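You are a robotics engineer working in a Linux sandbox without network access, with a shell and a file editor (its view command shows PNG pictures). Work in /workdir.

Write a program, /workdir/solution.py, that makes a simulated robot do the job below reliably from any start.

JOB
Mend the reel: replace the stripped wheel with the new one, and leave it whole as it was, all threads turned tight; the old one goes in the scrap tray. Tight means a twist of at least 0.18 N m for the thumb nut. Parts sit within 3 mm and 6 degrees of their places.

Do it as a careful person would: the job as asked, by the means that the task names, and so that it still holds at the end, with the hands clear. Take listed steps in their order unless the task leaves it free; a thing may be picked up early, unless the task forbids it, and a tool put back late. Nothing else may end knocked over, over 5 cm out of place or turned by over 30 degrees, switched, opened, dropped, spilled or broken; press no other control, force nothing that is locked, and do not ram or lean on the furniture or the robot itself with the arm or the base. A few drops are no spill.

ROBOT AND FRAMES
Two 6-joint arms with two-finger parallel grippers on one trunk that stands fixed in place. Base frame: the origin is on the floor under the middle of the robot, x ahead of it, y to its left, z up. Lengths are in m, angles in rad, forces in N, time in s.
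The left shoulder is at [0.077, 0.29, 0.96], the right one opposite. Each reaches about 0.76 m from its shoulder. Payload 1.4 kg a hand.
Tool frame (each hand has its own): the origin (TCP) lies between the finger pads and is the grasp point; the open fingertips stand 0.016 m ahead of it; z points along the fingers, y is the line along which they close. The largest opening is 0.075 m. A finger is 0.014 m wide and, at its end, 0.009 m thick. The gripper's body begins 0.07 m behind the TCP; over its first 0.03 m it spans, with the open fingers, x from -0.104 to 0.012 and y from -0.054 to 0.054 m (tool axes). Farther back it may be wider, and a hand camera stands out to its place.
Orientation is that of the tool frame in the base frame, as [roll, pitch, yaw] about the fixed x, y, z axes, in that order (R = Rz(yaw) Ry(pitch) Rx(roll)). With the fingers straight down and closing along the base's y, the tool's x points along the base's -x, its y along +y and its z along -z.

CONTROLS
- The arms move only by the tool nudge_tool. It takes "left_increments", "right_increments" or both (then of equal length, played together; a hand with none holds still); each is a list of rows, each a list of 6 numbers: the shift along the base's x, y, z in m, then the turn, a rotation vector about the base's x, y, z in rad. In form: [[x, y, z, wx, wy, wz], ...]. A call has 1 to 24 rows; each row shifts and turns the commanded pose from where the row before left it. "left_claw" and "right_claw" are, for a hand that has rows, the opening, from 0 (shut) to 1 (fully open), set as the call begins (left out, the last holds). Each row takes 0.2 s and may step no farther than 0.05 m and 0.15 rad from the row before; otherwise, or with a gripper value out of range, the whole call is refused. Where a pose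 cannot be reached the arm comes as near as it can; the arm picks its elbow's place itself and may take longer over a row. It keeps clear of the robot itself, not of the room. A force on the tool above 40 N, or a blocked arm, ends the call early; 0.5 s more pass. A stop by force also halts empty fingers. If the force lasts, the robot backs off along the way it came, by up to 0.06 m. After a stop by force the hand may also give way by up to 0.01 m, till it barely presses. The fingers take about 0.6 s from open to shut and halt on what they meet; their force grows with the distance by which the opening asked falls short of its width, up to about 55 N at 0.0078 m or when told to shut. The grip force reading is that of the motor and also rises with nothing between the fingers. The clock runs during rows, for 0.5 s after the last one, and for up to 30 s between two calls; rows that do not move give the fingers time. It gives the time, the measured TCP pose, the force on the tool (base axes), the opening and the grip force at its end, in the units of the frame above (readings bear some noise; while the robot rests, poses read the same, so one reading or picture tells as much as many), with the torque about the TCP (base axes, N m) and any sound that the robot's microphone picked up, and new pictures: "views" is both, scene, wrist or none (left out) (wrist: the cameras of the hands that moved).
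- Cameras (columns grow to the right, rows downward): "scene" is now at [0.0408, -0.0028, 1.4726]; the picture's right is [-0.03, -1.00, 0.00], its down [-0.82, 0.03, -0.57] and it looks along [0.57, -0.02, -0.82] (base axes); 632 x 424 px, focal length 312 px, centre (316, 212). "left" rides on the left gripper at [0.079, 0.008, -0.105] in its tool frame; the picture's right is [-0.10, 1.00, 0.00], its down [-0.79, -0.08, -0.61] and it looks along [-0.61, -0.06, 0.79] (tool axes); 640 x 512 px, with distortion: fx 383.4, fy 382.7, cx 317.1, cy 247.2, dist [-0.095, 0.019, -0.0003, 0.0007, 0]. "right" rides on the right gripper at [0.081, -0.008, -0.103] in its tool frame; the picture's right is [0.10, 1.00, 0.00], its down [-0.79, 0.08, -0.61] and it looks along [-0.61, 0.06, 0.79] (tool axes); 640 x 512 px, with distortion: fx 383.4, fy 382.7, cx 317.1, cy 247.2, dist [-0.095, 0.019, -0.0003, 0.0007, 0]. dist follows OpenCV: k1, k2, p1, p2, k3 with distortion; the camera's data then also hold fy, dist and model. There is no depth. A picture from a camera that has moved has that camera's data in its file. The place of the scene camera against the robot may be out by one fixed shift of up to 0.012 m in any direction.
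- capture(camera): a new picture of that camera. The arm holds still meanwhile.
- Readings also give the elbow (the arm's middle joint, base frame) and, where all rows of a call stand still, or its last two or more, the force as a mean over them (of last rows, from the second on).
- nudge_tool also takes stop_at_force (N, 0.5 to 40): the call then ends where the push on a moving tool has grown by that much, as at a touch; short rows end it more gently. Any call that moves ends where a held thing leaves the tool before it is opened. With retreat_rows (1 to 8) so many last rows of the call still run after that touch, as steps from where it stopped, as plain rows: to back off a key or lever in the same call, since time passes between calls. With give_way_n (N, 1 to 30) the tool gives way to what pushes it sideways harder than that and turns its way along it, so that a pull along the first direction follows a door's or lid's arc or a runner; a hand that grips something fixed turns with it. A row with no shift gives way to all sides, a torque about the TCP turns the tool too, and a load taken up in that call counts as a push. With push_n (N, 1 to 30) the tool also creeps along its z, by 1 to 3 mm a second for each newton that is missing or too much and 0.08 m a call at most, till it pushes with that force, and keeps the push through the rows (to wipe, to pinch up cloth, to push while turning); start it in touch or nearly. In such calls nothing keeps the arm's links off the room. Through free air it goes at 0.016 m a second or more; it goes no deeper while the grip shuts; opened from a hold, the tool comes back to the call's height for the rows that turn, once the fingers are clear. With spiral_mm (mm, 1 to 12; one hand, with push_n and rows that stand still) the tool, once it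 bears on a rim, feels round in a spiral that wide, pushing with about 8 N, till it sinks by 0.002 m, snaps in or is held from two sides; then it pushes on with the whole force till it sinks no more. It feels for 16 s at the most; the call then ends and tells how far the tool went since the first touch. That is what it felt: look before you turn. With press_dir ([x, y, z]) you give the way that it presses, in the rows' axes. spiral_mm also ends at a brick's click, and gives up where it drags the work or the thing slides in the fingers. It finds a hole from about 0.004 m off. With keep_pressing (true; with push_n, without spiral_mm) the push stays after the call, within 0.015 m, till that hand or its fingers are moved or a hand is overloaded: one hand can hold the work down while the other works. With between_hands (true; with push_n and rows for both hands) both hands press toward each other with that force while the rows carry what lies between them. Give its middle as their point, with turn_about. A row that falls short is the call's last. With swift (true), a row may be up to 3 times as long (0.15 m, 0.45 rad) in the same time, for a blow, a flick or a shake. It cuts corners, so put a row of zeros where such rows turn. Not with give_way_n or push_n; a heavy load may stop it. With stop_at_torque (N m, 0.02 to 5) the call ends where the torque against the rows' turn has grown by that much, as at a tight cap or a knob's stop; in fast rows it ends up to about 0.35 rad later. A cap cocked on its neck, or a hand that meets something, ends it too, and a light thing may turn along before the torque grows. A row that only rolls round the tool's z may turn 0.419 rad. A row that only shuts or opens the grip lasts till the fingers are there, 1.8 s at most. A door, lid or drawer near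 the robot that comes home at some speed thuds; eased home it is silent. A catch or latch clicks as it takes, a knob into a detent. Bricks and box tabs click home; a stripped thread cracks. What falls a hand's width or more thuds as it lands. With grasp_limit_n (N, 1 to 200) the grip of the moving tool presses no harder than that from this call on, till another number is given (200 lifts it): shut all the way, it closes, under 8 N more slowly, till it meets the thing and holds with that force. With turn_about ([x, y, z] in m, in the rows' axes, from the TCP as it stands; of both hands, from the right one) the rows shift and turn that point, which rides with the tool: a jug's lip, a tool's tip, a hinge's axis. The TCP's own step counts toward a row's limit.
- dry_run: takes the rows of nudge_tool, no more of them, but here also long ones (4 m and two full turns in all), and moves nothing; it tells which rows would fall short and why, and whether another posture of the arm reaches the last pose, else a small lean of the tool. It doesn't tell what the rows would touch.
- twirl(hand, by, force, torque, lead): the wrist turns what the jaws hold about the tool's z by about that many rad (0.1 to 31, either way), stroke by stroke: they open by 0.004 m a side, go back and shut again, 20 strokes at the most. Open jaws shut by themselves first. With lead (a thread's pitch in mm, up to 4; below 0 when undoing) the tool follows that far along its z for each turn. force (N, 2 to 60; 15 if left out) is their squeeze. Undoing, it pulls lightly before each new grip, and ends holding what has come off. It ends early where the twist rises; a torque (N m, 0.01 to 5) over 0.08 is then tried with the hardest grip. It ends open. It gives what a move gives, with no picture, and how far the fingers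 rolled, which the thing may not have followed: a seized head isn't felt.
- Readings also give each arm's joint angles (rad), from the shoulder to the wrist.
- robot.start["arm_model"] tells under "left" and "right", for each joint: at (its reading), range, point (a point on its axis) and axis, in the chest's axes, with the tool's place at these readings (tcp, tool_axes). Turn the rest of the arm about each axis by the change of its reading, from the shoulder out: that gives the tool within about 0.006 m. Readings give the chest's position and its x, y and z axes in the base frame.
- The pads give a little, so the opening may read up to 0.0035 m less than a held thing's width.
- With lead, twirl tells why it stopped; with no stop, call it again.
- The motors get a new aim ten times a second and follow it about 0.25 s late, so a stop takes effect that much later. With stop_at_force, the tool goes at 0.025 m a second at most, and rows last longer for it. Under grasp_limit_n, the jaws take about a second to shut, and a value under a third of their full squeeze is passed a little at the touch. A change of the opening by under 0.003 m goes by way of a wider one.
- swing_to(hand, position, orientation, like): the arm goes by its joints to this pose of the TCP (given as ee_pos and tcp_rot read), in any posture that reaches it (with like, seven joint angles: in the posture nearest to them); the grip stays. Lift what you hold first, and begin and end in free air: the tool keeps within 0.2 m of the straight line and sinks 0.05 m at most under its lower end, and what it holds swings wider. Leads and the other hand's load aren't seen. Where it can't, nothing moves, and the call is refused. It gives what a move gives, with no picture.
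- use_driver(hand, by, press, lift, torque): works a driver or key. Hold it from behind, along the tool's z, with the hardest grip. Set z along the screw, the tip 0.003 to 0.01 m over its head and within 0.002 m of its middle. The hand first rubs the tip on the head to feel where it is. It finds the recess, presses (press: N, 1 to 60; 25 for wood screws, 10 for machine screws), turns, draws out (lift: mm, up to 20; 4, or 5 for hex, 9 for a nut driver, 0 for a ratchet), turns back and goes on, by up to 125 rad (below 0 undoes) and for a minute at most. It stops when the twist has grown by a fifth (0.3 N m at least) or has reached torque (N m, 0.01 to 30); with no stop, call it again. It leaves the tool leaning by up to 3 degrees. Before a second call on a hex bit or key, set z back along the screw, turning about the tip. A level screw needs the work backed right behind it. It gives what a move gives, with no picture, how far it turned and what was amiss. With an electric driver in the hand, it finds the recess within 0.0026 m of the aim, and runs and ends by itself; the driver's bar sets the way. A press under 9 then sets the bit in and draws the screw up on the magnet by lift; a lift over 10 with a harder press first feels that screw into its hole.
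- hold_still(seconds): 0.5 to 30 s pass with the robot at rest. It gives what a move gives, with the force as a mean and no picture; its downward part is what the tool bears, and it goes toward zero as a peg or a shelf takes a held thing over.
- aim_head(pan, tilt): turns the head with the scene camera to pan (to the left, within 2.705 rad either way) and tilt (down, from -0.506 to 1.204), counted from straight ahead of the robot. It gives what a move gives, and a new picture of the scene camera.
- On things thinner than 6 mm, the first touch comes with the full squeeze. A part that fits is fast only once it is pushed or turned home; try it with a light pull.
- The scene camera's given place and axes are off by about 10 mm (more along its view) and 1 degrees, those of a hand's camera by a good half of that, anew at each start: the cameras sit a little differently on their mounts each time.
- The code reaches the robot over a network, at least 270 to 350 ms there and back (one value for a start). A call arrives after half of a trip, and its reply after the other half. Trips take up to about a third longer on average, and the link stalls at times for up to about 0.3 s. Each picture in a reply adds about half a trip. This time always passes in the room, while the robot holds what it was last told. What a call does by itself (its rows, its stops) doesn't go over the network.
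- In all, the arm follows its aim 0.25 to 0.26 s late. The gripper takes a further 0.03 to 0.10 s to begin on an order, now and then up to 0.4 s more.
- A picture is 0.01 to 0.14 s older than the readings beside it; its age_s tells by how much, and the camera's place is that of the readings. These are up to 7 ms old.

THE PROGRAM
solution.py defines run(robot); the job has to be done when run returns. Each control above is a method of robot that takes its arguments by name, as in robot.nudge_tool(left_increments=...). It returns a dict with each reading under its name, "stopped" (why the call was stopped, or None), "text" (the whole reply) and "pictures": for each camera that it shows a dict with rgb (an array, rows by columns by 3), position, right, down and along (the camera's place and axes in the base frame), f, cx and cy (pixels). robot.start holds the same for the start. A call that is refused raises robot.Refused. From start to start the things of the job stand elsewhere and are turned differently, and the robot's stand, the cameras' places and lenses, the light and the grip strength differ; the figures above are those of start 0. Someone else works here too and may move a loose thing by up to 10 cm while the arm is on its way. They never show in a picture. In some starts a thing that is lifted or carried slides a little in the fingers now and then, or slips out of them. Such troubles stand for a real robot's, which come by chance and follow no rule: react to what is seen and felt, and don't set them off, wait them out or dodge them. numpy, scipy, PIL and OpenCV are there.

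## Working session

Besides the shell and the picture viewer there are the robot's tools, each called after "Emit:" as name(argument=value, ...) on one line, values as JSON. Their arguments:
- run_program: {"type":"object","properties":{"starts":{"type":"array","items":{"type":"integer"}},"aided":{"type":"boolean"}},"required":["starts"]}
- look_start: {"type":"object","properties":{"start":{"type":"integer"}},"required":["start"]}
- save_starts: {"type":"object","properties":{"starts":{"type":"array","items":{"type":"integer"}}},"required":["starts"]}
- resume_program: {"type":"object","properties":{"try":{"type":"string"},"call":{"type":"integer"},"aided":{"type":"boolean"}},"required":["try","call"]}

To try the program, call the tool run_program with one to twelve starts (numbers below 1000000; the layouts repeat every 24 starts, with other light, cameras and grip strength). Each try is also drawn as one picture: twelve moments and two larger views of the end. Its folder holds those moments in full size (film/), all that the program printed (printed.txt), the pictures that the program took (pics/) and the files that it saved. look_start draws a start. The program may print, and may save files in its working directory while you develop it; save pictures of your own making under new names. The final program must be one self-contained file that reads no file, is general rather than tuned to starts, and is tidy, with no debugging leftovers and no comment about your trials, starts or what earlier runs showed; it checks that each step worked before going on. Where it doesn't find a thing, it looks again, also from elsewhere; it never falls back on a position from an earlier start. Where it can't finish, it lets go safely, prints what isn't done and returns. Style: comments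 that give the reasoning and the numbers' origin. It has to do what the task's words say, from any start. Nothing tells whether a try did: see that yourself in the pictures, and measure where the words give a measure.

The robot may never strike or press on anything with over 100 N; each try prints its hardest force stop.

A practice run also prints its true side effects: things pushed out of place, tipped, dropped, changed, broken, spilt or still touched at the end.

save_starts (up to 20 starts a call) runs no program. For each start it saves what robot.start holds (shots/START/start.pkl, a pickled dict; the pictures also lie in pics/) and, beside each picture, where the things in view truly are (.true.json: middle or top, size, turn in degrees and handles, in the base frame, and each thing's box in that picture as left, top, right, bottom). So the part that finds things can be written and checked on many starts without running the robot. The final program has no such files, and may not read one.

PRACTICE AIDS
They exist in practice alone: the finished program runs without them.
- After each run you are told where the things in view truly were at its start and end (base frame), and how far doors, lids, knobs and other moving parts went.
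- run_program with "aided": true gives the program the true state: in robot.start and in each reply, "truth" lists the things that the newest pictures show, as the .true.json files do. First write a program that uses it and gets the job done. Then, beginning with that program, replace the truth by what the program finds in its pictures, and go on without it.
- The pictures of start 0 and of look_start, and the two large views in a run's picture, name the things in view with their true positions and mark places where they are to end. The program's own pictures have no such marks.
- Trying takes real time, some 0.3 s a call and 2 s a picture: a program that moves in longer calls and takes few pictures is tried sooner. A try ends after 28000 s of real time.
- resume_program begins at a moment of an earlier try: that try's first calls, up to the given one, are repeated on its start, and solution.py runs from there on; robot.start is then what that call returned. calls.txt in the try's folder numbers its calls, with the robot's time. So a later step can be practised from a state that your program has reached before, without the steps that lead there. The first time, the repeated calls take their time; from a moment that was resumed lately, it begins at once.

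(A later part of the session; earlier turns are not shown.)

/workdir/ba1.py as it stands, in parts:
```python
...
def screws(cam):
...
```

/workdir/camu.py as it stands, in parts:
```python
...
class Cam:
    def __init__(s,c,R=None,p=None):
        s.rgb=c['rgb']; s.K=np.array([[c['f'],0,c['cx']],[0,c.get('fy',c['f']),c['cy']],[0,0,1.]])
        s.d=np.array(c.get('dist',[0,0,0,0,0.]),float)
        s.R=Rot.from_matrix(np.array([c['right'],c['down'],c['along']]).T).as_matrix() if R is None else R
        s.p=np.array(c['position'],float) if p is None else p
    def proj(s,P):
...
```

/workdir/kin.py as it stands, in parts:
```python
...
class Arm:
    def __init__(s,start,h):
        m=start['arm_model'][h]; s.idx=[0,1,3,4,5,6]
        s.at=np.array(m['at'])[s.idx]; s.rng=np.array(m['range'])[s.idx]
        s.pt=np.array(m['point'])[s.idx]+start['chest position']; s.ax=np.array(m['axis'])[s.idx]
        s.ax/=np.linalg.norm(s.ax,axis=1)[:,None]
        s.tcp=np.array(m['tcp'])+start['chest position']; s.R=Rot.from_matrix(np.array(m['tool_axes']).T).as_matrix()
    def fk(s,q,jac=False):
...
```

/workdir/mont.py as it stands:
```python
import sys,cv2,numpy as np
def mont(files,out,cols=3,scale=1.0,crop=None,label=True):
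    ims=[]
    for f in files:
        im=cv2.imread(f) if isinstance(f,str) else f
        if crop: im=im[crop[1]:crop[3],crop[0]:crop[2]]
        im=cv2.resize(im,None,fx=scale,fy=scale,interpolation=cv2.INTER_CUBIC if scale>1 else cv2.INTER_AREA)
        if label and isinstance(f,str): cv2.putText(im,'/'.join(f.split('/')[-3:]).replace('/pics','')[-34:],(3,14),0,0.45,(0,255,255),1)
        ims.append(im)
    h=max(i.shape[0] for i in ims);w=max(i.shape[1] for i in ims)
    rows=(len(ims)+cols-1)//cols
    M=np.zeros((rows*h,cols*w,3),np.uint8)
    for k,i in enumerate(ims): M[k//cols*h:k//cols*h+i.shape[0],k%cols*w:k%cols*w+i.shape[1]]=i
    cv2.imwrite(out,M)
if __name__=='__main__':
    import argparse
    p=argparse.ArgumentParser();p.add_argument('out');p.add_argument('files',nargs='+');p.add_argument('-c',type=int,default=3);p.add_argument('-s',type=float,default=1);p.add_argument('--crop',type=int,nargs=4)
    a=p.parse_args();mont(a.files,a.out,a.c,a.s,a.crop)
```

```bash
cd /workdir; mkdir -p src; cat > src/a_geom.py <<'E'
import cv2
import numpy as np
from scipy import ndimage
from scipy.spatial.transform import Rotation

MM = 0.001
DEG = np.pi / 180
UP = np.array([0.0, 0.0, 1.0])
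FINGERS_DOWN = np.diag([-1.0, 1.0, -1.0])


# ------------------------------------------------------------------------------ geometry

def turn(vector):
    return cv2.Rodrigues(np.asarray(vector, float))[0]


def turn_of(matrix):
    return Rotation.from_matrix(matrix).as_rotvec()


def pose(rotation=np.eye(3), place=(0, 0, 0)):
    result = np.eye(4)
    result[:3, :3], result[:3, 3] = rotation, place
    return result


def inverse(frame):
    return pose(frame[:3, :3].T, -frame[:3, :3].T @ frame[:3, 3])


def carry(frame, points):
    return np.asarray(points, float) @ frame[:3, :3].T + frame[:3, 3]


def gap(goal, now):
    """Shift and turn (six numbers, outer axes) that lead from one pose to another."""
    return np.r_[goal[:3, 3] - now[:3, 3], turn_of(goal[:3, :3] @ now[:3, :3].T)]


def moved(frame, step):
    return pose(turn(step[3:]) @ frame[:3, :3], frame[:3, 3] + step[:3])


def unit(vectors):
    vectors = np.asarray(vectors, float)
    return vectors / np.maximum(np.linalg.norm(vectors, axis=-1, keepdims=True), 1e-12)


def squared_up(matrix):
    return Rotation.from_matrix(matrix).as_matrix()


def wrapped(angle):
    return (angle + np.pi) % (2 * np.pi) - np.pi


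def heading(angle):
    return np.stack([np.cos(angle), np.sin(angle), np.zeros_like(angle)], -1)


class Chain:
    """Kinematics of one arm, from the robot's own arm model."""

    def __init__(self, start, side):
        model = start["arm_model"][side]
        self.used = [i for i, (low, high) in enumerate(model["range"]) if high > low]
        self.zero = np.array(model["at"])[self.used]
        self.low, self.high = np.array(model["range"])[self.used].T
        self.points = np.array(model["point"])[self.used] + start["chest position"]
        self.axes = unit(np.array(model["axis"])[self.used])
        self.tool = pose(squared_up(np.array(model["tool_axes"]).T),
                         np.add(model["tcp"], start["chest position"]))

    def forward(self, joints):
        """Tool pose, and the place and direction of every joint's axis."""
        frame, points, axes = np.eye(4), [], []
        for axis, point, angle in zip(self.axes, self.points, joints - self.zero):
            points.append(carry(frame, point))
            axes.append(frame[:3, :3] @ axis)
            rotation = turn(axis * angle)
            frame = frame @ pose(rotation, point - rotation @ point)
        return frame @ self.tool, np.array(points), np.array(axes)

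    def tool_at(self, joints):
        return self.forward(joints)[0]

    def jacobian(self, joints):
        tool, points, axes = self.forward(joints)
        return tool, np.hstack([np.cross(axes, tool[:3, 3] - points), axes]).T

    def solve(self, goal, joints):
        """Joint angles for a pose, range ignored; None where the arm is too short."""
        joints = np.array(joints, float)
        for _ in range(50):
            tool, jacobian = self.jacobian(joints)
            error = gap(goal, tool)
            if np.abs(error).max() < 1e-6:
                return joints
            step = np.linalg.solve(jacobian.T @ jacobian + 1e-6 * np.eye(6), jacobian.T @ error)
            joints += step * min(1.0, 0.3 / np.abs(step).max())
        return None

    def slack(self, joints):
        """Angle left to the nearest end of any joint's range."""
        return -1.0 if joints is None else np.minimum(joints - self.low, self.high - joints).min()


class View:
    """A picture with its lens and the camera's pose (x right, y down, z along the view)."""

    def __init__(self, picture, frame=None):
        self.rgb = np.asarray(picture["rgb"])[..., :3].astype(np.float32)
        self.height, self.width = self.rgb.shape[:2]
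        self.lens = np.array([[picture["f"], 0, picture["cx"]],
                              [0, picture.get("fy", picture["f"]), picture["cy"]], [0, 0, 1.0]])
        self.distortion = np.array(picture.get("dist", np.zeros(5)), float)
        axes = np.array([picture["right"], picture["down"], picture["along"]]).T
        self.frame = pose(squared_up(axes), picture["position"]) if frame is None else frame
        self.hidden = np.zeros((self.height, self.width), np.uint8)

    @property
    def eye(self):
        return self.frame[:3, 3]

    def project(self, points):
        local = (np.asarray(points, float) - self.eye) @ self.frame[:3, :3]
        depth = np.maximum(local[..., 2], 1e-3)
        x, y = local[..., 0] / depth, local[..., 1] / depth
        k1, k2, p1, p2, k3 = self.distortion
        r2 = np.minimum(x * x + y * y, 2.0)  # the polynomial holds only near the picture
        bend = 1 + r2 * (k1 + r2 * (k2 + r2 * k3))
        u = x * bend + 2 * p1 * x * y + p2 * (r2 + 2 * x * x)
        v = y * bend + 2 * p2 * x * y + p1 * (r2 + 2 * y * y)
        return np.stack([u * self.lens[0, 0] + self.lens[0, 2],
                         v * self.lens[1, 1] + self.lens[1, 2]], -1)

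    def on_level(self, pixels, height):
        """Where the rays of these pixels meet a horizontal plane."""
        flat = cv2.undistortPoints(np.array(pixels, float).reshape(-1, 1, 2), self.lens,
                                   self.distortion).reshape(-1, 2)
        rays = np.c_[flat, np.ones(len(flat))] @ self.frame[:3, :3].T
        return self.eye + rays * ((height - self.eye[2]) / np.minimum(rays[:, 2], -1e-3))[:, None]

    def shows(self, pixels, border=3):
        u, v = np.moveaxis(np.round(pixels).astype(int), -1, 0)
        inside = (u >= border) & (u < self.width - border) & (v >= border) & (v < self.height - border)
        return inside & (self.hidden[v.clip(0, self.height - 1), u.clip(0, self.width - 1)] == 0)

    def paint(self, mask, points, grow=0):
        """Marks the outline of the convex body with these corners in a mask."""
        hull = cv2.convexHull(np.round(self.project(points).clip(-4000, 4000)).astype(np.int32))
        cv2.fillConvexPoly(mask, hull, 1)
        if grow:
            cv2.polylines(mask, [hull], True, 1, 2 * grow)
        return mask

    def mask_of(self, points, grow=0):
        return self.paint(np.zeros_like(self.hidden), points, grow)

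    def hide(self, points, grow=3):
        self.paint(self.hidden, points, grow)


def sample(image, pixels):
    return ndimage.map_coordinates(image, [pixels[..., 1], pixels[..., 0]], order=1, mode="nearest")


# ------------------------------------------------------------------------------ fitting outlines

class Edge:
    """Points along an edge of a model, in the model's own frame.

    along is the edge's direction and across points to the side on which image is darker. An edge
    that is not signed may have its darker side either way. least is the weakest step, in grey
    levels per pixel, that counts as the edge.
    """

    def __init__(self, points, along, across, image, signed=True, least=3.0, scatter=0.4):
        self.points, self.along, self.across = points, along, across
        self.image, self.signed, self.least, self.scatter = image, signed, least, scatter

    def only(self, keep):
        return Edge(self.points[keep], self.along[keep], self.across[keep], self.image,
                    self.signed, self.least, self.scatter)

    def in_picture(self, view, frame):
        pixels = view.project(carry(frame, self.points))
        tangent = view.project(carry(frame, self.points + 1e-4 * self.along)) - pixels
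        side = view.project(carry(frame, self.points + 1e-4 * self.across)) - pixels
        normals = unit(tangent[:, ::-1] * [-1, 1])
        return pixels, normals * np.sign((normals * side).sum(1))[:, None]

    def search(self, view, frame, reach):
        """The strongest step across each point within reach pixels, to a fraction of a pixel."""
        pixels, normals = self.in_picture(view, frame)
        offsets = np.arange(-reach - 1, reach + 1.01, 0.25)
        profile = sample(self.image, pixels[:, None] + offsets[:, None] * normals[:, None])
        step = ndimage.gaussian_filter1d(profile[:, :-4] - profile[:, 4:], 1.5, axis=1)
        step = step if self.signed else np.abs(step)
        rows, best = np.arange(len(step)), step[:, 1:-1].argmax(1) + 1
        before, peak, after = (step[rows, best + k] for k in (-1, 0, 1))
        bow = np.minimum(before - 2 * peak + after, -1e-9)
        found = pixels + (offsets[best + 2] + 0.25 * (0.5 * (before - after) / bow).clip(-1, 1))[:, None] * normals
        visible = view.shows(pixels)
        good = visible & view.shows(found) & (peak > self.least) & (peak >= np.maximum(before, after))
        return found, normals, visible, good


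def line_edge(start, end, across, count, image, **options):
    start, end = np.asarray(start, float), np.asarray(end, float)
    share = 0.08 + 0.84 * (np.arange(count)[:, None] + 0.5) / count  # corners are rounded
    return Edge(start + share * (end - start), np.tile(unit(end - start), (count, 1)),
                np.tile(across, (count, 1)), image, **options)


def round_edge(radius, height, count, image, centre=(0, 0), arc=(0, 2 * np.pi), sign=1, **options):
    """A level circle; sign is 1 where image is brighter inside it and -1 where outside."""
    radial = heading(arc[0] + (arc[1] - arc[0]) * (np.arange(count) + 0.5) / count)
    return Edge(radius * radial + [*centre, height], np.cross(UP, radial), sign * radial, image,
                **options)


def cylinder(radius, low, high, centre=(0, 0)):
    ring = radius * heading(np.linspace(0, 2 * np.pi, 24, endpoint=False)) + [*centre, 0]
    return np.r_[ring + low * UP, ring + high * UP]


def box(xs, ys, zs):
    return np.array([[x, y, z] for x in xs for y in ys for z in zs], float)


class Fit:
    """Pose of a model whose edges lie on the picture's edges.

    edges_at(frame) gives the edges that can be seen with the model at that pose. The pose may leave
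    the guess by spread (one sigma; shift and turn in the model's axes, about pivot). The search
    narrows through reaches, and edges that disagree with the rest lose their weight.
    """

    def __init__(self, view, edges_at, guess, spread, reaches, start=None, pivot=(0, 0, 0)):
        spread, pivot = np.asarray(spread, float), np.asarray(pivot, float)

        def frame_of(x):
            rotation = turn(x[3:])
            return guess @ pose(rotation, x[:3] + pivot - rotation @ pivot)

        x = np.zeros(6)
        if start is not None:
            offset = inverse(guess) @ start
            x = np.r_[carry(offset, pivot) - pivot, turn_of(offset[:3, :3])]
        for reach in reaches:
            edges = [edge for edge in edges_at(frame_of(x)) if len(edge.points)]
            found, normals, visible, good = (np.concatenate(column) for column in
                                             zip(*(edge.search(view, frame_of(x), reach) for edge in edges)))
            points = np.concatenate([edge.points for edge in edges])
            scatter = np.concatenate([np.full(len(edge.points), edge.scatter) for edge in edges])

            def misfit(y):
                return ((view.project(carry(frame_of(y), points)) - found) * normals).sum(1)

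            slopes = np.stack([(misfit(x + 1e-6 * axis) - misfit(x)) / 1e-6 for axis in np.eye(6)], 1)
            for ease in (1.0, 0.6, 0.3, 0.2, 0.2):
                error = misfit(x)
                weights = good / (1 + (error / np.maximum(ease * reach, scatter)) ** 2) ** 2 / scatter ** 2
                stiffness = slopes.T @ (slopes * weights[:, None]) + np.diag(spread ** -2)
                x = x - np.linalg.solve(stiffness, slopes.T @ (weights * error) + x / spread ** 2)
        agrees = good & (np.abs(misfit(x)) < 2.5 * scatter)
        self.frame, self.covariance = frame_of(x), np.linalg.inv(stiffness)
        self.count, self.share = int(agrees.sum()), agrees.sum() / max(visible.sum(), 1)
        self.strain = np.linalg.norm(x / spread)
        self.found, self.agrees = found[good], agrees[good]


def best_shift(view, edges, frame, shifts, cap=6.0):
    """The frame, moved by that one of shifts (outer axes) at which the edges show best."""
    score = np.zeros(len(shifts))
    slopes = {}
    for edge in edges:
        if id(edge.image) not in slopes:
            smooth = cv2.GaussianBlur(edge.image, (0, 0), 1.5)
            slopes[id(edge.image)] = [cv2.Sobel(smooth, cv2.CV_32F, *order) / -8 for order in ((1, 0), (0, 1))]
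        by_u, by_v = slopes[id(edge.image)]
        normals = edge.in_picture(view, frame)[1]
        pixels = view.project(carry(frame, edge.points)[None] + shifts[:, None])
        u, v = np.moveaxis(np.round(pixels).astype(int).clip(0, [view.width - 1, view.height - 1]), -1, 0)
        step = by_u[v, u] * normals[:, 0] + by_v[v, u] * normals[:, 1]
        step = step if edge.signed else np.abs(step)
        score += (step.clip(-cap, cap) * view.shows(pixels)).sum(1)
    return moved(frame, np.r_[shifts[score.argmax()], 0, 0, 0])


def lattice(*halves_and_steps):
    axes = [np.arange(-half, half + 1e-9, step) for half, step in halves_and_steps]
    return np.stack(np.meshgrid(*axes, indexing="ij"), -1).reshape(-1, len(axes))


E
cat > src/b_models.py <<'E'
# ------------------------------------------------------------------------------ the gripper

# Outline of the two fingers as the right hand's camera sees them (tool axes, jaws shut), triangulated
# from pictures at several openings. The left hand is its mirror image.
FINGER_OUTLINES = (
    (1, np.array([[6.7, 25.9, -57.8], [6.3, 7.0, -11.8], [6.2, 2.45, 14.6], [5.95, 0.0, 15.65],
                  [-5.1, 0.0, 15.6], [-17.5, -0.15, 1.1], [-36.4, 1.35, -18.85]]) * MM,
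     (12, 8, 1, 4, 4, 9)),
    (-1, np.array([[3.8, -25.1, -59.9], [6.0, -23.4, -49.6], [6.05, -7.5, -11.8], [5.85, -2.9, 14.85],
                   [6.2, -0.2, 15.7], [-4.75, -0.05, 15.2], [-17.45, -0.1, 1.65],
                   [-35.5, -1.35, -18.15]]) * MM,
     (3, 12, 8, 1, 4, 4, 9)))
FINGERTIP = 16 * MM
FULL_OPENING = 75 * MM


def finger_outlines(side, opening):
    mirror = [1, -1, 1] if side == "left" else [1, 1, 1]
    return [((corners + [0, sign * opening / 2, 0]) * mirror, counts)
            for sign, corners, counts in FINGER_OUTLINES]


def design_seat(side):
    """The hand camera's pose in the tool frame as drawn; each one really sits about 5 mm off."""
    sign = 1 if side == "left" else -1
    along, right = np.array([-0.6094, -0.0597 * sign, 0.7906]), np.array([-0.0975 * sign, 0.9952, 0])
    return pose(squared_up(np.array([right, np.cross(along, right), along]).T),
                [0.0795, 0.0078 * sign, -0.1046])


def find_seat(picture, side, opening, known=None):
    """Fits the dark fingers' outline; gives the camera's true pose in the tool frame, and the fit."""
    view = View(picture, design_seat(side))
    darkness = -16 * np.sqrt(view.rgb.max(-1))
    edges = []
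    for corners, counts in finger_outlines(side, opening):
        middle = corners[[1, -2]].mean(0)
        for start, end, count in zip(corners, corners[1:], counts):
            across = np.cross(end - start, start - view.eye)
            across *= np.sign(across @ (start - middle))
            edges.append(line_edge(start, end, unit(across), count, darkness, least=5, scatter=0.25))
    if known is None:
        shifts = lattice((15 * MM, 0.75 * MM), (15 * MM, 0.75 * MM), (22 * MM, 2 * MM))
        start = best_shift(view, [edge.only(slice(None, None, 2)) for edge in edges], np.eye(4),
                           shifts @ view.frame[:3, :3].T, cap=5)
    else:
        start = view.frame @ inverse(known)
    fit = Fit(view, lambda frame: edges, np.eye(4), [6 * MM] * 3 + [0.45 * DEG] * 3, (6, 4, 2, 2),
              start=start, pivot=view.eye)
    return inverse(fit.frame) @ view.frame, fit


def hide_gripper(view, tool, side, opening):
    for corners, _ in finger_outlines(side, opening):
        root = corners[[0, -1]] + [[0, 0, -5 * MM], [-25 * MM, 0, -30 * MM]]
        pixels = view.project(carry(tool, np.r_[root[:1], corners, root[1:]]))
        outline = [np.round(pixels).astype(np.int32)]
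        cv2.fillPoly(view.hidden, outline, 1)
        cv2.polylines(view.hidden, outline, True, 1, 5)
    view.hide(carry(tool, box((-0.09, 0.012), (-0.07, 0.07), (-0.1, -0.055))))


# ------------------------------------------------------------------------------ the jig

# The jig's frame stands on the bench under the reel's post, with x toward the case's lug. All
# measures are from pictures of the parts, scaled by the lid's 80 mm.
PLATE_X, PLATE_Y, PLATE_TOP = (-62 * MM, 72 * MM), (-70 * MM, 70 * MM), 14 * MM
SCREWS = [(x * MM, y * MM) for x in (-54, 64) for y in (-62, 62)]
SCREW_RADIUS, SCREW_RISE = 3.9 * MM, 0.7 * MM
CASE_RADIUS, CASE_TOP = 40 * MM, 43 * MM


def plate_edges(view):
    """The plate's rim and screws. In red the plate's top outshines its flanks, bench and screws."""
    red = np.ascontiguousarray(view.rgb[..., 0])
    corners = np.array([[PLATE_X[i], PLATE_Y[k], PLATE_TOP] for i, k in ((0, 0), (1, 0), (1, 1), (0, 1))])
    edges = [line_edge(a, b, unit(np.cross(b - a, UP)), 24, red, least=8)
             for a, b in zip(corners, np.roll(corners, -1, 0))]
    return edges + [round_edge(SCREW_RADIUS, PLATE_TOP + SCREW_RISE, 12, red, centre, sign=-1, least=8,
                               scatter=0.3) for centre in SCREWS]


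E
cat > build.sh <<'E'
#!/bin/bash
cd /workdir; cat src/[a-z]_*.py > lib.py
E
chmod +x build.sh; ./build.sh
cat > dv.py <<'E'
from lib import *
import pickle,glob,json,time
from mont import mont
np.set_printoptions(precision=2,suppress=True,linewidth=200)
def rpose(r,h): return pose(Rotation.from_euler('xyz',r[h+'_tcp_rot']).as_matrix(),r[h+'_ee_pos'])
def draw(view,fits=(),curves=(),s=2,at=None,half=110,gamma=1,mask=False):
    rgb=255*(view.rgb/255)**gamma
    if mask: rgb=rgb*(1-0.4*view.hidden[...,None])
    im=cv2.resize(rgb.clip(0,255).astype(np.uint8),None,fx=s,fy=s,interpolation=cv2.INTER_CUBIC)
    P=lambda u:tuple(int(round(k)) for k in np.clip((u+0.5)*s-0.5,-1e4,1e4))
    for f in fits:
        if f is None: continue
        for u,a in zip(f.found,f.agrees): cv2.circle(im,P(u),1,(0,255,0) if a else (255,0,255),-1)
    for C in curves:
        for u in view.project(C): cv2.circle(im,P(u),1,(255,255,0),-1)
    if at is not None:
        u=view.project(at).astype(int).clip(0,[view.width,view.height]); h=half
        im=np.pad(im,((h*s,h*s),(h*s,h*s),(0,0)))[u[1]*s:(u[1]+2*h)*s,u[0]*s:(u[0]+2*h)*s]
    im=im[...,::-1].copy()
    return cv2.rotate(im,cv2.ROTATE_180) if view.width==640 and view.height==512 else im
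def ring(r,z,n=40,c=(0,0)): return r*heading(np.linspace(0,2*np.pi,n,endpoint=False))+[*c,z]
E
cat > t1.py <<'E'
from dv import *
log=pickle.load(open('runs/005_start5/log.pkl','rb'))
P=[(a,r) for k,a,r in log if r.get('pictures') and 'right' in r['pictures']]
t=time.time();seat,f=find_seat(P[0][1]['pictures']['right'],'right',0.075);print(time.time()-t)
for a,r in P[:14]:
    s,f=find_seat(r['pictures']['right'],'right',r['right_width'],seat); print(r['right_width'],gap(s,design_seat('right'))*1000,f.share,f.count,np.sqrt(np.diag(f.covariance))*1000)
seat=find_seat(P[10][1]['pictures']['right'],'right',0.075,seat)[0]
jig=pose(place=[.39,-.17,.74]); ch=Chain(log[0][2],'right'); ims=[];out=[]
for a,r in P[1:]:
    tool=rpose(r,'right'); v=View(r['pictures']['right'],tool@seat); hide_gripper(v,tool,'right',r['right_width'])
    E=plate_edges(v)
    st=best_shift(v,E,jig,lattice((0.025,0.001),(0.025,0.001),(0.015,0.005)))
    f=Fit(v,lambda fr:E,jig,[0.02]*3+[0.08]*3,(12,8,5,3),start=st)
    v.hide(carry(f.frame,cylinder(0.041,0.014,0.047)));v.hide(carry(f.frame,cylinder(0.014,0.04,0.077)));v.hide(carry(f.frame,box((0.04,0.064),(-.027,.027),(0.014,0.034))))
    f=Fit(v,lambda fr:E,jig,[0.02]*3+[0.08]*3,(3,2,2),start=f.frame)
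    true=jig@inverse(f.frame)@tool
    q=ch.solve(tool,np.array(r['right_joint angles'])[ch.used]); qt=ch.solve(true,q)
    g=gap(true,tool)
    print(f.count,round(f.share,2),g[:3]*1000,g[3:]/DEG,'dq',(qt-q)/DEG,'q',q,np.sqrt(np.diag(f.covariance))[:3]*1000)
    ims.append(draw(v,[f],s=2,mask=True)); out.append((r,true,q))
pickle.dump((seat,out),open('o5.pkl','wb'))
mont([ims[i] for i in (2,8,12,20)],'v/a.png',2,0.75)
E
python3 t1.py
```

```text
0.616783618927002
0.0751 [ -1.74   8.7   -8.41 -11.01  -2.23  -7.88] 1.0 79 [0.07 0.31 0.09 1.17 0.85 1.86]
0.0751 [ -1.71   8.29  -8.36 -12.35  -2.77 -10.26] 0.9240506329113924 73 [0.08 0.39 0.1  1.35 0.87 2.34]
0.0001 [  1.14  10.2  -14.7   -6.54  16.83   5.56] 0.5063291139240507 40 [0.31 0.64 0.5  1.59 2.2  6.51]
0.0112 [ -2.14   8.13  -7.93 -12.77  -1.33 -11.67] 0.9113924050632911 72 [0.15 0.13 0.27 0.53 1.29 1.22]
0.0224 [ -1.09   8.21  -9.47 -12.34  -2.51 -11.15] 0.8987341772151899 71 [0.15 0.16 0.22 0.59 1.13 1.43]
0.0338 [ -2.22   7.85  -7.52 -13.15  -3.28 -13.94] 0.9113924050632911 72 [0.1  0.19 0.16 0.62 1.04 1.53]
0.0451 [ -1.71   7.95  -8.24 -13.41  -3.31 -12.7 ] 0.9746835443037974 77 [0.09 0.22 0.13 0.73 0.94 1.69]
0.0598 [ -2.11   8.47  -7.56 -11.92  -3.12  -8.8 ] 0.9746835443037974 77 [0.09 0.28 0.11 1.   0.95 1.8 ]
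0.0751 [ -1.65   8.66  -8.33 -11.2   -3.47  -8.09] 0.9746835443037974 77 [0.07 0.31 0.1  1.13 0.8  1.82]
0.0751 [ -1.74   8.43  -8.39 -11.45  -2.87  -9.68] 0.9367088607594937 74 [0.07 0.31 0.1  1.12 0.81 1.85]
0.0751 [ -1.74   8.56  -8.32 -11.03  -2.97  -8.84] 0.9873417721518988 78 [0.07 0.29 0.09 1.08 0.8  1.71]
0.0751 [ -1.67   8.76  -8.51 -10.29  -3.11  -7.87] 0.9367088607594937 74 [0.08 0.35 0.1  1.28 0.86 2.06]
0.0751 [ -1.75   8.8   -8.36 -10.7   -2.83  -7.24] 0.9620253164556962 76 [0.08 0.32 0.1  1.2  0.88 1.9 ]
0.0751 [ -1.74   8.73  -8.46 -10.7   -2.72  -7.73] 0.9873417721518988 78 [0.07 0.32 0.09 1.17 0.83 1.86]
83 0.95 [0.44 0.05 1.59] [ 0.75 -0.88  2.66] dq [ 0.06 -0.86  0.83 -1.02 -0.49 -2.58] q [0.33 0.54 1.59 1.   1.56 0.33] [0.06 0.04 0.11]
103 0.96 [-0.05  0.63  1.23] [ 0.8  -0.95  2.7 ] dq [ 0.18 -0.97  1.07 -1.24 -0.46 -2.52] q [0.34 0.55 1.6  0.99 1.57 0.34] [0.05 0.03 0.1 ]
103 0.96 [0.09 0.5  1.23] [ 0.82 -0.93  2.7 ] dq [ 0.15 -0.94  1.02 -1.2  -0.48 -2.55] q [0.34 0.55 1.6  0.99 1.57 0.34] [0.05 0.03 0.1 ]
101 0.96 [0.11 0.58 1.23] [ 0.78 -0.91  2.7 ] dq [ 0.17 -0.91  0.97 -1.16 -0.45 -2.52] q [0.34 0.55 1.6  0.99 1.57 0.34] [0.05 0.03 0.1 ]
96 0.96 [0.11 0.54 1.21] [ 0.79 -0.91  2.69] dq [ 0.16 -0.91  0.98 -1.17 -0.46 -2.53] q [0.34 0.55 1.6  0.99 1.57 0.34] [0.05 0.03 0.1 ]
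88 0.96 [0.02 0.38 1.2 ] [ 0.86 -0.96  2.7 ] dq [ 0.12 -1.    1.12 -1.29 -0.51 -2.57] q [0.34 0.55 1.6  0.99 1.57 0.34] [0.05 0.04 0.1 ]
78 0.95 [-0.04  0.45  1.22] [ 0.82 -0.99  2.69] dq [ 0.15 -1.02  1.14 -1.3  -0.47 -2.54] q [0.34 0.55 1.6  0.99 1.57 0.34] [0.05 0.04 0.1 ]
86 0.97 [-0.16  0.96  1.1 ] [ 0.62 -1.02  2.67] dq [ 0.31 -0.98  1.09 -1.27 -0.27 -2.36] q [0.34 0.55 1.6  0.99 1.57 0.34] [0.05 0.04 0.1 ]
89 0.99 [-2.78  2.66  2.62] [ 0.84 -1.33  2.92] dq [ 0.24 -1.37  1.42 -1.53 -0.48 -2.68] q [0.25 0.37 1.88 0.9  1.57 1.81] [0.04 0.05 0.11]
128 1.0 [-1.87  1.84  2.54] [ 0.94 -1.14  2.53] dq [ 0.07 -1.17  1.18 -1.39 -0.45 -2.47] q [0.36 0.37 1.77 1.02 1.57 1.93] [0.04 0.06 0.13]
101 0.96 [-2.34  2.1   2.52] [ 0.82 -1.14  2.78] dq [ 0.26 -1.22  1.21 -1.29 -0.54 -2.51] q [0.26 0.43 1.77 0.94 1.57 1.31] [0.04 0.05 0.13]
114 1.0 [-1.6   1.1   1.83] [ 0.85 -1.11  2.57] dq [ 0.14 -1.1   1.11 -1.35 -0.37 -2.43] q [0.36 0.38 1.76 1.02 1.57 1.41] [0.06 0.07 0.21]
103 0.97 [-1.29  1.98  1.68] [ 0.56 -1.03  2.75] dq [ 0.45 -0.97  0.97 -1.14 -0.27 -2.3 ] q [0.29 0.5  1.68 0.96 1.57 0.81] [0.05 0.04 0.12]
113 0.99 [-0.68  0.45  1.49] [ 0.76 -1.18  2.54] dq [ 0.16 -1.11  1.09 -1.35 -0.31 -2.37] q [0.36 0.38 1.73 1.02 1.57 0.88] [0.07 0.05 0.2 ]
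89 0.95 [-0.51  1.89  1.4 ] [ 0.63 -1.04  2.75] dq [ 0.46 -1.02  1.08 -1.24 -0.27 -2.29] q [0.34 0.54 1.61 0.99 1.57 0.34] [0.05 0.04 0.11]
123 0.99 [0.41 0.12 1.08] [ 0.8  -1.13  2.58] dq [ 0.11 -1.06  1.04 -1.31 -0.38 -2.46] q [0.37 0.38 1.73 1.02 1.57 0.36] [0.06 0.04 0.13]
101 0.98 [0.99 0.15 1.04] [ 0.74 -0.93  2.44] dq [ 0.08 -0.98  1.09 -1.23 -0.36 -2.35] q [ 0.39  0.55  1.59  1.    1.57 -0.13] [0.06 0.05 0.12]
126 0.99 [0.93 1.26 0.79] [ 1.06 -1.04  2.72] dq [ 0.16 -1.09  1.1  -1.37 -0.63 -2.54] q [ 0.38  0.4   1.72  1.03  1.57 -0.14] [0.07 0.04 0.16]
98 0.97 [1.2  1.36 1.17] [ 0.58 -1.13  2.33] dq [ 0.3  -1.12  1.25 -1.41 -0.06 -2.03] q [ 0.44  0.52  1.64  0.98  1.57 -0.6 ] [0.05 0.06 0.13]
121 1.0 [1.13 2.97 0.95] [ 0.82 -1.14  2.77] dq [ 0.47 -1.14  1.16 -1.39 -0.36 -2.3 ] q [ 0.38  0.39  1.73  1.02  1.57 -0.66] [0.05 0.06 0.18]
85 0.97 [2.05 2.37 1.39] [ 0.73 -0.82  2.47] dq [ 0.18 -0.81  0.74 -0.99 -0.28 -2.29] q [ 0.48  0.46  1.73  0.96  1.57 -1.08] [0.04 0.07 0.13]
136 0.99 [1.28 4.04 1.26] [ 0.84 -1.02  2.71] dq [ 0.45 -1.05  1.04 -1.25 -0.4  -2.25] q [ 0.39  0.38  1.74  1.03  1.57 -1.17] [0.04 0.06 0.13]
110 0.98 [1.41 3.44 2.07] [ 0.91 -1.07  2.41] dq [ 0.21 -1.13  1.07 -1.31 -0.34 -2.19] q [ 0.5   0.38  1.83  0.91  1.57 -1.59] [0.05 0.05 0.12]
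140 1.0 [1.08 4.79 1.49] [ 0.95 -0.98  2.73] dq [ 0.37 -1.06  1.06 -1.26 -0.49 -2.37] q [ 0.39  0.38  1.77  1.02  1.57 -1.7 ] [0.04 0.06 0.14]
89 0.97 [-0.4   1.68  1.25] [ 0.61 -0.92  2.86] dq [ 0.43 -0.89  0.94 -1.11 -0.3  -2.42] q [0.34 0.54 1.61 0.99 1.57 0.32] [0.05 0.04 0.1 ]
82 0.96 [-0.24  1.65  1.72] [ 0.69 -0.97  2.87] dq [ 0.38 -0.97  0.96 -1.13 -0.38 -2.48] q [0.34 0.56 1.64 0.93 1.57 0.32] [0.05 0.04 0.09]
77 0.95 [-0.21  1.48  1.64] [ 0.66 -1.03  2.85] dq [ 0.37 -1.02  1.08 -1.25 -0.33 -2.47] q [0.34 0.59 1.67 0.86 1.57 0.32] [0.05 0.04 0.08]
98 0.97 [-0.21  1.79  0.68] [ 0.64 -1.08  2.73] dq [ 0.45 -0.97  1.16 -1.42 -0.22 -2.28] q [0.34 0.56 1.62 0.99 1.57 0.32] [0.05 0.04 0.1 ]
```

View /workdir/v/a.png

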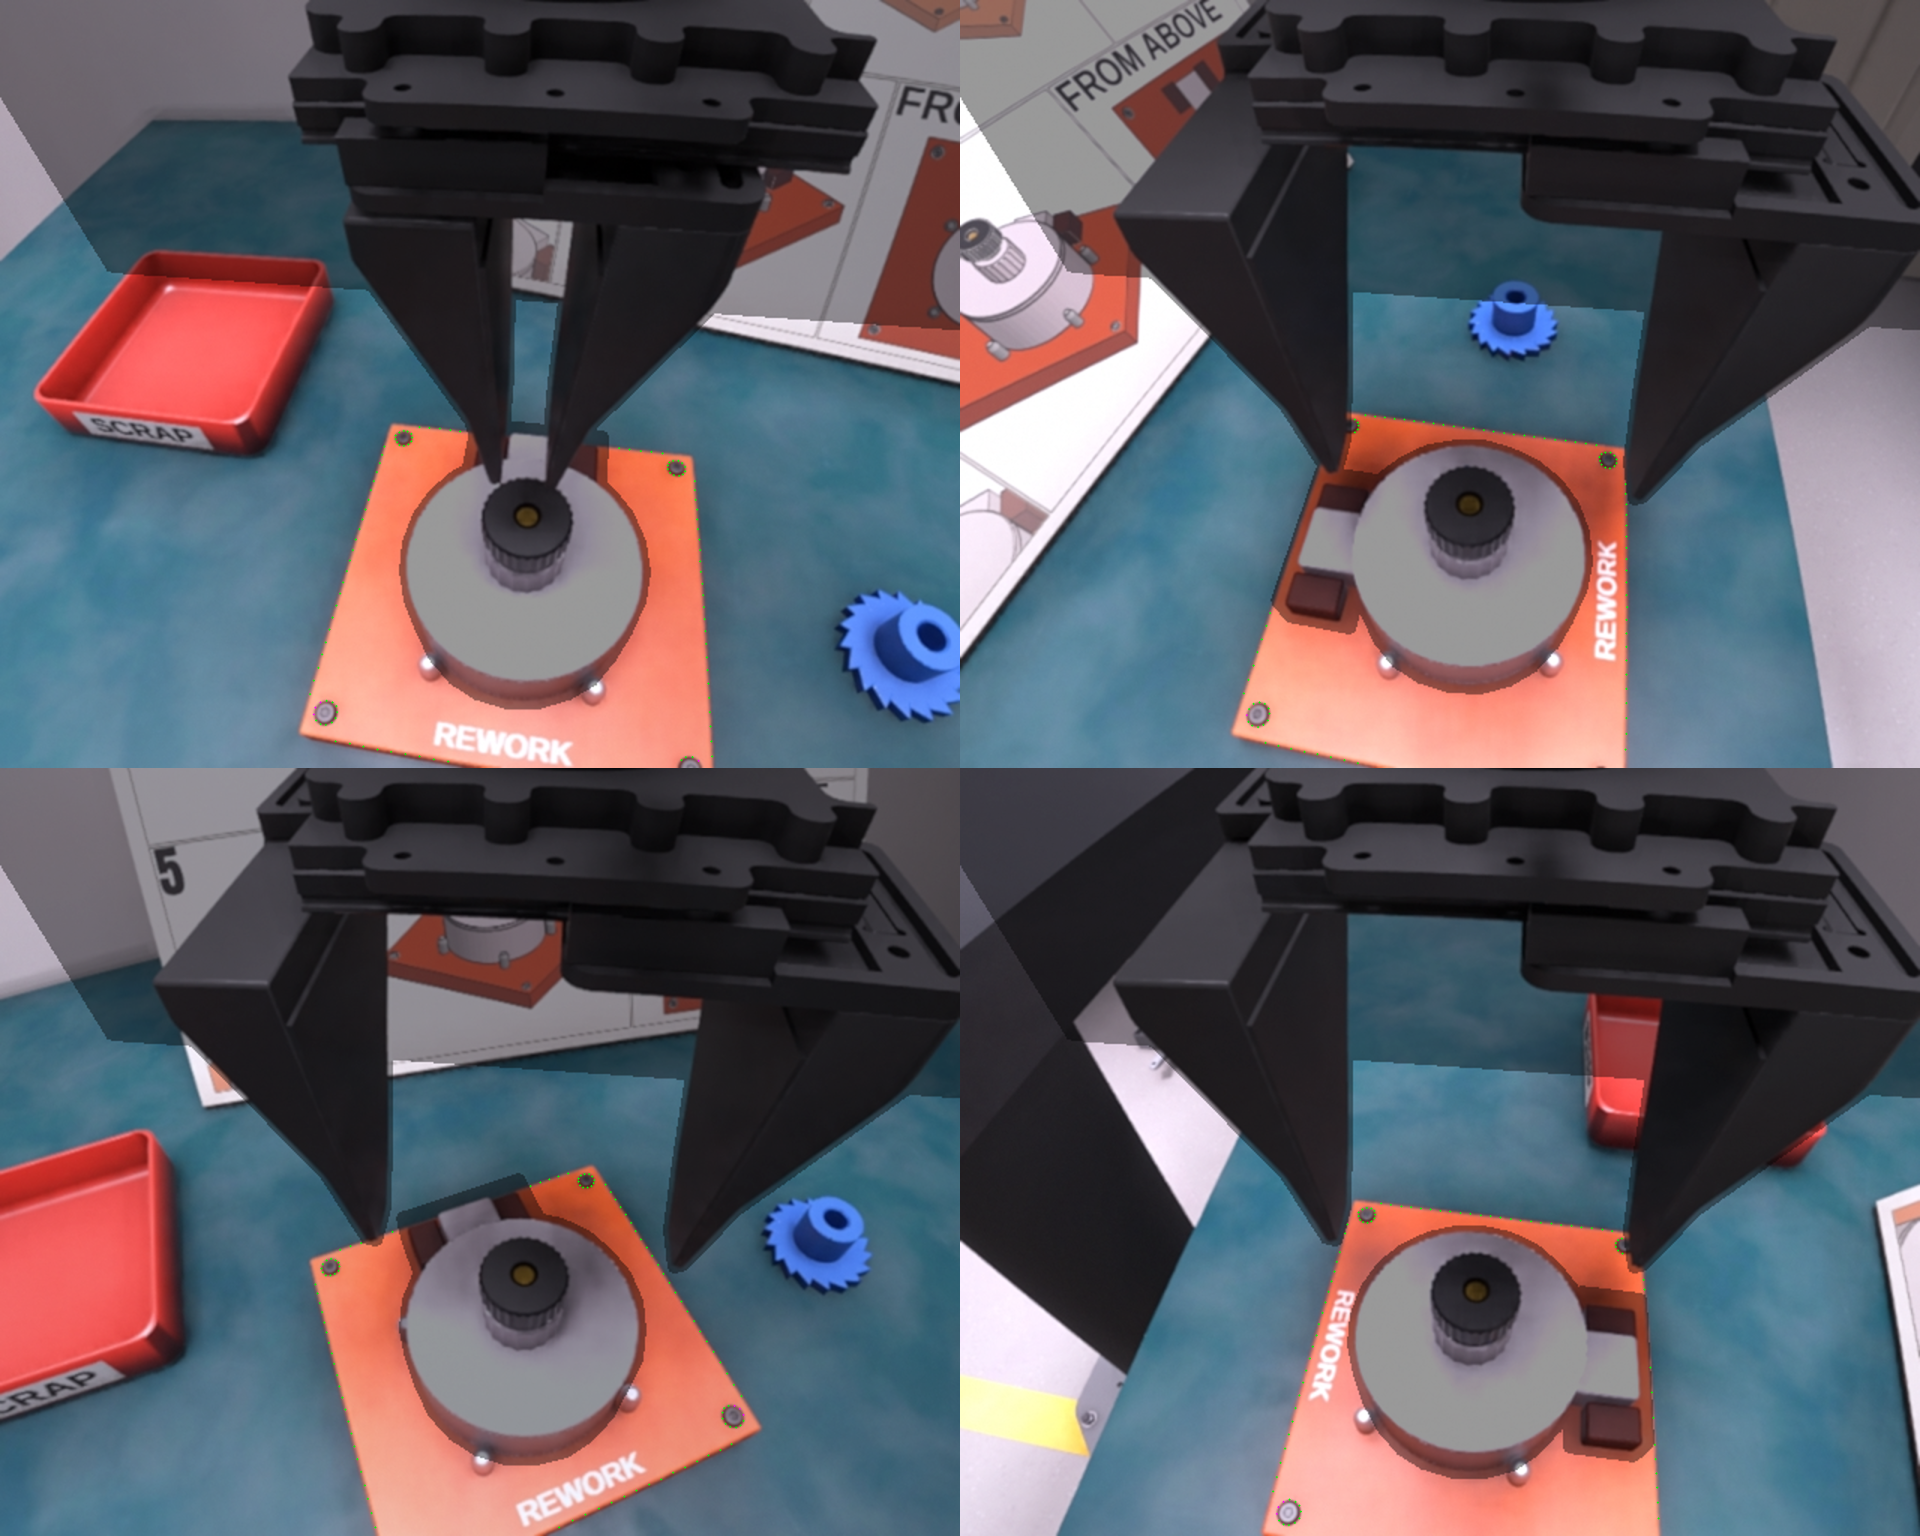

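```bash
cd /workdir; cat > t2.py <<'E'
from dv import *
log=pickle.load(open('runs/005_start5/log.pkl','rb'))
ch=Chain(log[0][2],'right'); qp=None;cp=None
for k,a,r in log[2:]:
    h,p,R=a
    q=ch.solve(rpose(r,h),np.array(r['right_joint angles'])[ch.used]); c=ch.solve(pose(R,p),q)
    if qp is not None: print(np.round((c-cp)*1000).astype(int),'moved',np.round((q-qp)*1000).astype(int),'lag',np.round((c-q)*1000,1), 'rd',np.round((np.array(r['right_joint angles'])[ch.used]-q)*1000,1))
    qp,cp=q,c
E
python3 t2.py | sed -n '1,32p;78,110p'
```

```text
[ 521  514 -286 -228    0  521] moved [ 511  492 -283 -223   -7  505] lag [  4.8  13.3 -19.    4.6   6.3   5.4] rd [-0.2  0.5  1.1  0.8  1.5  0.5]
[   0   49  129 -178    0    0] moved [   0   48  101 -165    0    2] lag [ 4.4 14.2  9.5 -8.9  6.1  3.8] rd [-0.6  0.3  1.4 -0.5  1.4 -1.1]
[0 0 0 0 0 0] moved [ 0  0  1 -1  0  0] lag [ 4.3 14.4  8.8 -8.4  6.1  3.7] rd [-0.7  0.5  0.6  0.1  1.4 -1.2]
[0 0 0 0 0 0] moved [ 0  2 -2  2 -1  0] lag [  4.5  12.9  10.4 -10.4   6.8   3.9] rd [-0.5 -1.   2.3 -1.9  2.  -1. ]
[0 0 0 0 0 0] moved [ 0  0  1 -1  0  0] lag [ 4.4 13.1  9.7 -9.8  6.8  3.8] rd [-0.6 -0.8  1.5 -1.4  2.  -1.1]
[0 0 0 0 0 0] moved [0 0 0 0 0 0] lag [ 4.4 13.   9.4 -9.5  6.8  3.8] rd [-0.6 -0.9  2.3 -1.1  2.  -1.1]
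[0 0 0 0 0 0] moved [ 0  3  2 -1  1  0] lag [ 4.3 10.2  7.8 -8.6  5.9  3.9] rd [-0.7 -0.7 -0.4 -0.2  1.1 -1. ]
[0 0 0 0 0 0] moved [ 0  6 -1  0  0 -1] lag [ 4.3  3.9  8.4 -8.3  5.6  4.7] rd [-0.6  0.1  0.2  0.1  0.9 -0.2]
[0 0 0 0 0 0] moved [ 1  4 -2  2  1  2] lag [  3.7  -0.3  10.6 -10.7   5.    3.1] rd [-1.3 -0.2  2.5 -2.3  0.3 -1.8]
[0 0 0 0 0 0] moved [-1  5 -7 -1 -2 -1] lag [  4.5  -5.5  18.  -10.    7.2   4.1] rd [-0.5 -0.4  2.8 -1.5  2.4 -0.8]
[0 0 0 0 0 0] moved [-1  3 -6  1  1 -1] lag [  5.1  -8.6  23.6 -10.7   6.5   4.7] rd [ 0.1 -0.5  1.5 -2.2  1.8 -0.2]
[0 0 0 0 0 0] moved [ 1  2 -3 -1  1  1] lag [  4.4 -10.9  26.4  -9.2   5.9   3.8] rd [-0.6  1.2 -0.7  1.2  1.1 -1.1]
[0 0 0 0 0 0] moved [-2  6 -8  3  0 -1] lag [  6.  -16.5  34.8 -12.1   5.9   4.4] rd [ 1.1 -1.4  0.7  0.3  1.2 -0.4]
[0 0 0 0 0 0] moved [1 0 0 0 0 0] lag [  5.2 -16.1  35.3 -12.    5.6   4.6] rd [ 0.2 -1.   2.1 -1.5  0.8 -0.3]
[0 0 0 0 0 0] moved [ 0 -1  1  0  0  1] lag [  5.7 -15.3  34.4 -11.9   5.6   4.1] rd [ 0.7 -0.2  1.3 -1.5  0.8 -0.8]
[0 0 0 0 0 0] moved [ 0  0  1 -1  0 -1] lag [  5.5 -15.3  33.5 -11.1   5.6   4.9] rd [ 0.5 -0.2  0.4 -0.6  0.8  0. ]
[0 0 0 0 0 0] moved [1 0 1 0 0 1] lag [  4.6 -15.3  32.9 -11.4   5.9   4. ] rd [-0.4 -0.2 -0.2 -1.   1.1 -0.9]
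[0 0 0 0 0 0] moved [ 1  0  7 -1  0  0] lag [  4.1 -15.   25.6 -10.6   5.9   3.7] rd [ 1.1 -1.9  1.4 -2.2  1.2 -1.2]
[0 0 0 0 0 0] moved [ 2 -1  8 -3  1  1] lag [  2.5 -13.8  18.1  -7.8   5.    2.9] rd [-0.5 -0.7 -1.1  0.6  0.3 -0. ]
[0 0 0 0 0 0] moved [ 0 -1 11 -3  0  1] lag [  2.7 -13.    7.4  -5.2   5.4   2.2] rd [-0.2  0.1  0.2  0.2  0.7 -0.7]
[0 0 0 0 0 0] moved [ 1 -1  5 -1  1  0] lag [  2.  -11.5   2.5  -4.4   4.    2.4] rd [-1.  -1.4  1.3 -1.  -0.7 -0.4]
[0 0 0 0 0 0] moved [ 0  1  1 -1  0  0] lag [  2.2 -12.1   1.6  -3.9   4.3   2.6] rd [-0.8  0.   1.4 -2.4 -0.4 -0.2]
[0 0 0 0 0 0] moved [ 0 -6  6 -1  0  0] lag [ 1.8 -6.5 -4.9 -3.   4.3  2.3] rd [-1.1 -1.4  2.  -2.6 -0.4 -0.6]
[0 0 0 0 0 0] moved [ 2 -3  4 -1  0  2] lag [ 0.1 -3.4 -9.3 -1.6  4.4  0.5] rd [-1.9 -0.3  1.5 -1.2 -0.4 -1.4]
[0 0 0 0 0 0] moved [ 0 -5 10 -5  0  0] lag [  0.1   1.3 -18.9   3.2   4.4   0.5] rd [-1.9  1.4  0.9 -0.3 -0.4 -1.3]
[0 0 0 0 0 0] moved [-1  2 -2  3 -2 -1] lag [  1.3  -0.6 -16.9   0.6   6.3   1.8] rd [-0.7 -0.5  2.9 -0.9  1.5 -0.1]
[0 0 0 0 0 0] moved [ 1 -1  1 -2  1  1] lag [  0.6   0.7 -18.2   2.5   5.6   1.1] rd [-1.3  0.8  1.7 -1.1  0.9 -0.8]
[0 0 0 0 0 0] moved [ 0  2 -2  2 -1  0] lag [  0.8  -0.8 -16.5   0.5   6.3   1.3] rd [ 0.9 -0.7  1.3 -1.1  1.5 -0.6]
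[0 0 0 0 0 0] moved [ 0 -1 -5  0  1  0] lag [  0.7   0.  -11.6   0.8   5.4   1.1] rd [-1.3  0.1  1.3 -0.8  0.7 -0.8]
[0 0 0 0 0 0] moved [ 2 -1  0 -1  1  2] lag [ -0.9   1.1 -11.7   1.6   4.8  -0.5] rd [-0.9  1.2 -0.8  0.1  0.1 -0.4]
[0 0 0 0 0 0] moved [ 0  1 -1  0  0  0] lag [ -1.3   0.5 -10.8   1.3   4.8  -0.9] rd [-1.3  0.7  0.1 -0.3  0.1 -0.8]
[0 0 0 0 0 0] moved [ 0  1 -2  1  0  0] lag [-1.4  0.  -9.1  0.2  4.8 -1. ] rd [-1.4  0.1  1.8 -1.4  0.1 -0.9]
[0 0 0 0 0 0] moved [-1  0  0  5  1 -1] lag [-0.1 -0.2  1.7 -4.   4.7 -3.7] rd [-0.1 -0.1  1.5 -2.6  1.   0.4]
[0 0 0 0 0 0] moved [0 0 0 0 0 0] lag [-0.5  0.   1.3 -3.9  4.7 -4. ] rd [-0.4  0.1  1.2 -2.5  1.   0.1]
[0 0 0 0 0 0] moved [0 0 0 0 0 0] lag [-0.5  0.   1.3 -3.9  4.7 -4. ] rd [-0.4  0.1  1.2 -2.5  1.   0.1]
[0 0 0 0 0 0] moved [0 0 0 0 0 0] lag [-0.5  0.   1.3 -3.9  4.7 -4. ] rd [-0.4  0.1  1.2 -2.5  1.   0.1]
[0 0 0 0 0 0] moved [0 0 0 0 0 0] lag [-0.5  0.   1.3 -3.9  4.7 -4. ] rd [-0.4  0.1  1.2 -2.5  1.   0.1]
[0 0 0 0 0 0] moved [0 0 0 0 0 0] lag [-0.5  0.   1.3 -3.9  4.7 -4. ] rd [-0.4  0.1  1.2 -2.5  1.   0.1]
[0 0 0 0 0 0] moved [0 0 0 0 0 0] lag [-0.1 -0.2  1.7 -4.   4.7 -3.7] rd [-0.1 -0.1  1.5 -2.6  1.   0.4]
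[ -80 -193  289  -96    0 1491] moved [ -82 -183  284  -92    2 1471] lag [  2.1 -10.5   6.8  -8.6   3.   16.3] rd [-0.3 -0.9  2.2 -1.1 -0.8 -1.8]
[ 110    2 -130  128    0  110] moved [ 111   -1 -113  119    1  122] lag [  0.7  -8.2 -10.6   0.9   2.5   3.9] rd [-1.4 -1.4  3.1 -2.1 -1.3  0.1]
[-109   77   16  -93    0 -633] moved [-103   57    4  -86    2 -620] lag [-6.1 12.2  2.1 -6.5  0.  -9.5] rd [ 0.1  0.9  1.4 -0.  -1.7 -0.4]
[109 -70 -27  96   0 109] moved [101 -42 -11  82  -2  94] lag [  1.3 -15.4 -13.3   7.6   1.6   5. ] rd [-0.2  0.9  0.7  0.7 -0.2  0.3]
[ -79  140  -79  -60    0 -602] moved [ -75  114  -80  -55    0 -593] lag [ -2.7  10.5 -12.    2.6   1.1  -4.7] rd [-0.5  0.2 -0.8  0.1 -0.6 -1.1]
[  81 -133   69   63    0   81] moved [  74 -112   52   61   -1   65] lag [  3.9 -10.4   5.9   4.4   2.6  10.9] rd [-0.  -1.   1.6 -0.3  0.8  0.5]
[ -32  177 -139  -38    0 -556] moved [ -22  156 -124  -33    1 -535] lag [-5.7 10.9 -9.2 -1.2  1.5 -9.3] rd [-0.7  0.   1.6 -0.7 -0.2  1.8]
[  37 -173  133   40    0   37] moved [  25 -158  122   31    0   20] lag [ 6.1 -3.5  1.6  7.8  1.6  7.7] rd [-0.5 -0.6  1.6 -0.7 -0.2 -0.9]
[  20  181 -146  -35    0 -503] moved [  23  166 -137  -25    1 -490] lag [ 3.6 11.9 -7.6 -2.4  0.7 -5.4] rd [-1.4 -0.4  0.7  0.1  0.9 -0.7]
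[ -15 -180  145   35    0  -15] moved [  -5 -153  122   32    1  -10] lag [ -6.3 -15.1  16.    1.2  -0.3 -10.3] rd [-1.7 -1.1  1.1 -0.6 -0.  -0.1]
[  69  151  -98  -52    0 -455] moved [  57  122  -72  -46    1 -460] lag [  5.5  14.  -10.4  -5.1  -1.5  -5.1] rd [-0.5  0.4  0.   0.5  0.8 -0.8]
[ -63 -154  102   51    0  -63] moved [ -56 -128   84   42    0  -63] lag [ -1.6 -11.4   8.1   4.2  -1.3  -5.2] rd [-0.3 -1.3  2.1 -1.4  1.  -0.7]
[ 103   93   -9  -84    0 -421] moved [  97   68    2  -69   -1 -420] lag [  4.2  13.3  -2.5 -11.1   0.2  -6. ] rd [-1.5 -0.6  1.6 -0.9  0.5  0.2]
[-99 -99  18  81   0 -99] moved [-90 -75   8  69   1 -95] lag [ -5.1 -10.9   7.5   1.2  -1.2 -10.3] rd [-0.4 -1.8  1.  -0.   1.  -0.7]
[ 114   22   97 -118    0 -410] moved [ 106    1   97 -111   -1 -411] lag [ 3.1  9.6  6.9 -6.   0.2 -8.7] rd [-1.  -1.  -0.1 -0.9  0.4  0.6]
[-113  -29  -86  115    0 -113] moved [-111   -3  -68  102    1 -117] lag [  1.1 -16.6 -11.2   7.2  -0.7  -4.7] rd [ 0.1 -0.1 -0.1  1.9 -0.5 -0.2]
[ -52  188 -155  -34    0 2042] moved [ -46  164 -158  -29   -2 2027] lag [-5.2  7.6 -7.8  2.6  0.9 10.4] rd [-0.1  0.7 -0.9  1.1  1.1  0.5]
[  0  28  40 -68   0   0] moved [ -2  16  34 -59   0  -1] lag [-2.7 20.  -1.8 -6.3  0.9 10.9] rd [ 1.4 -0.2  0.1 -0.7  1.1  1.1]
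[  0  33  34 -66   0   0] moved [  1  34  29 -65   0   1] lag [-3.3 18.5  2.5 -8.2  0.5 10.3] rd [-1.3  0.6  0.8 -1.2  0.8  0.4]
[  0 -61 -73 135   0   0] moved [  0 -35 -55 122   0  -1] lag [ -3.   -7.9 -16.1   4.2   0.7  11.7] rd [-0.9  0.2 -0.2  0.6  1.   1.8]
```

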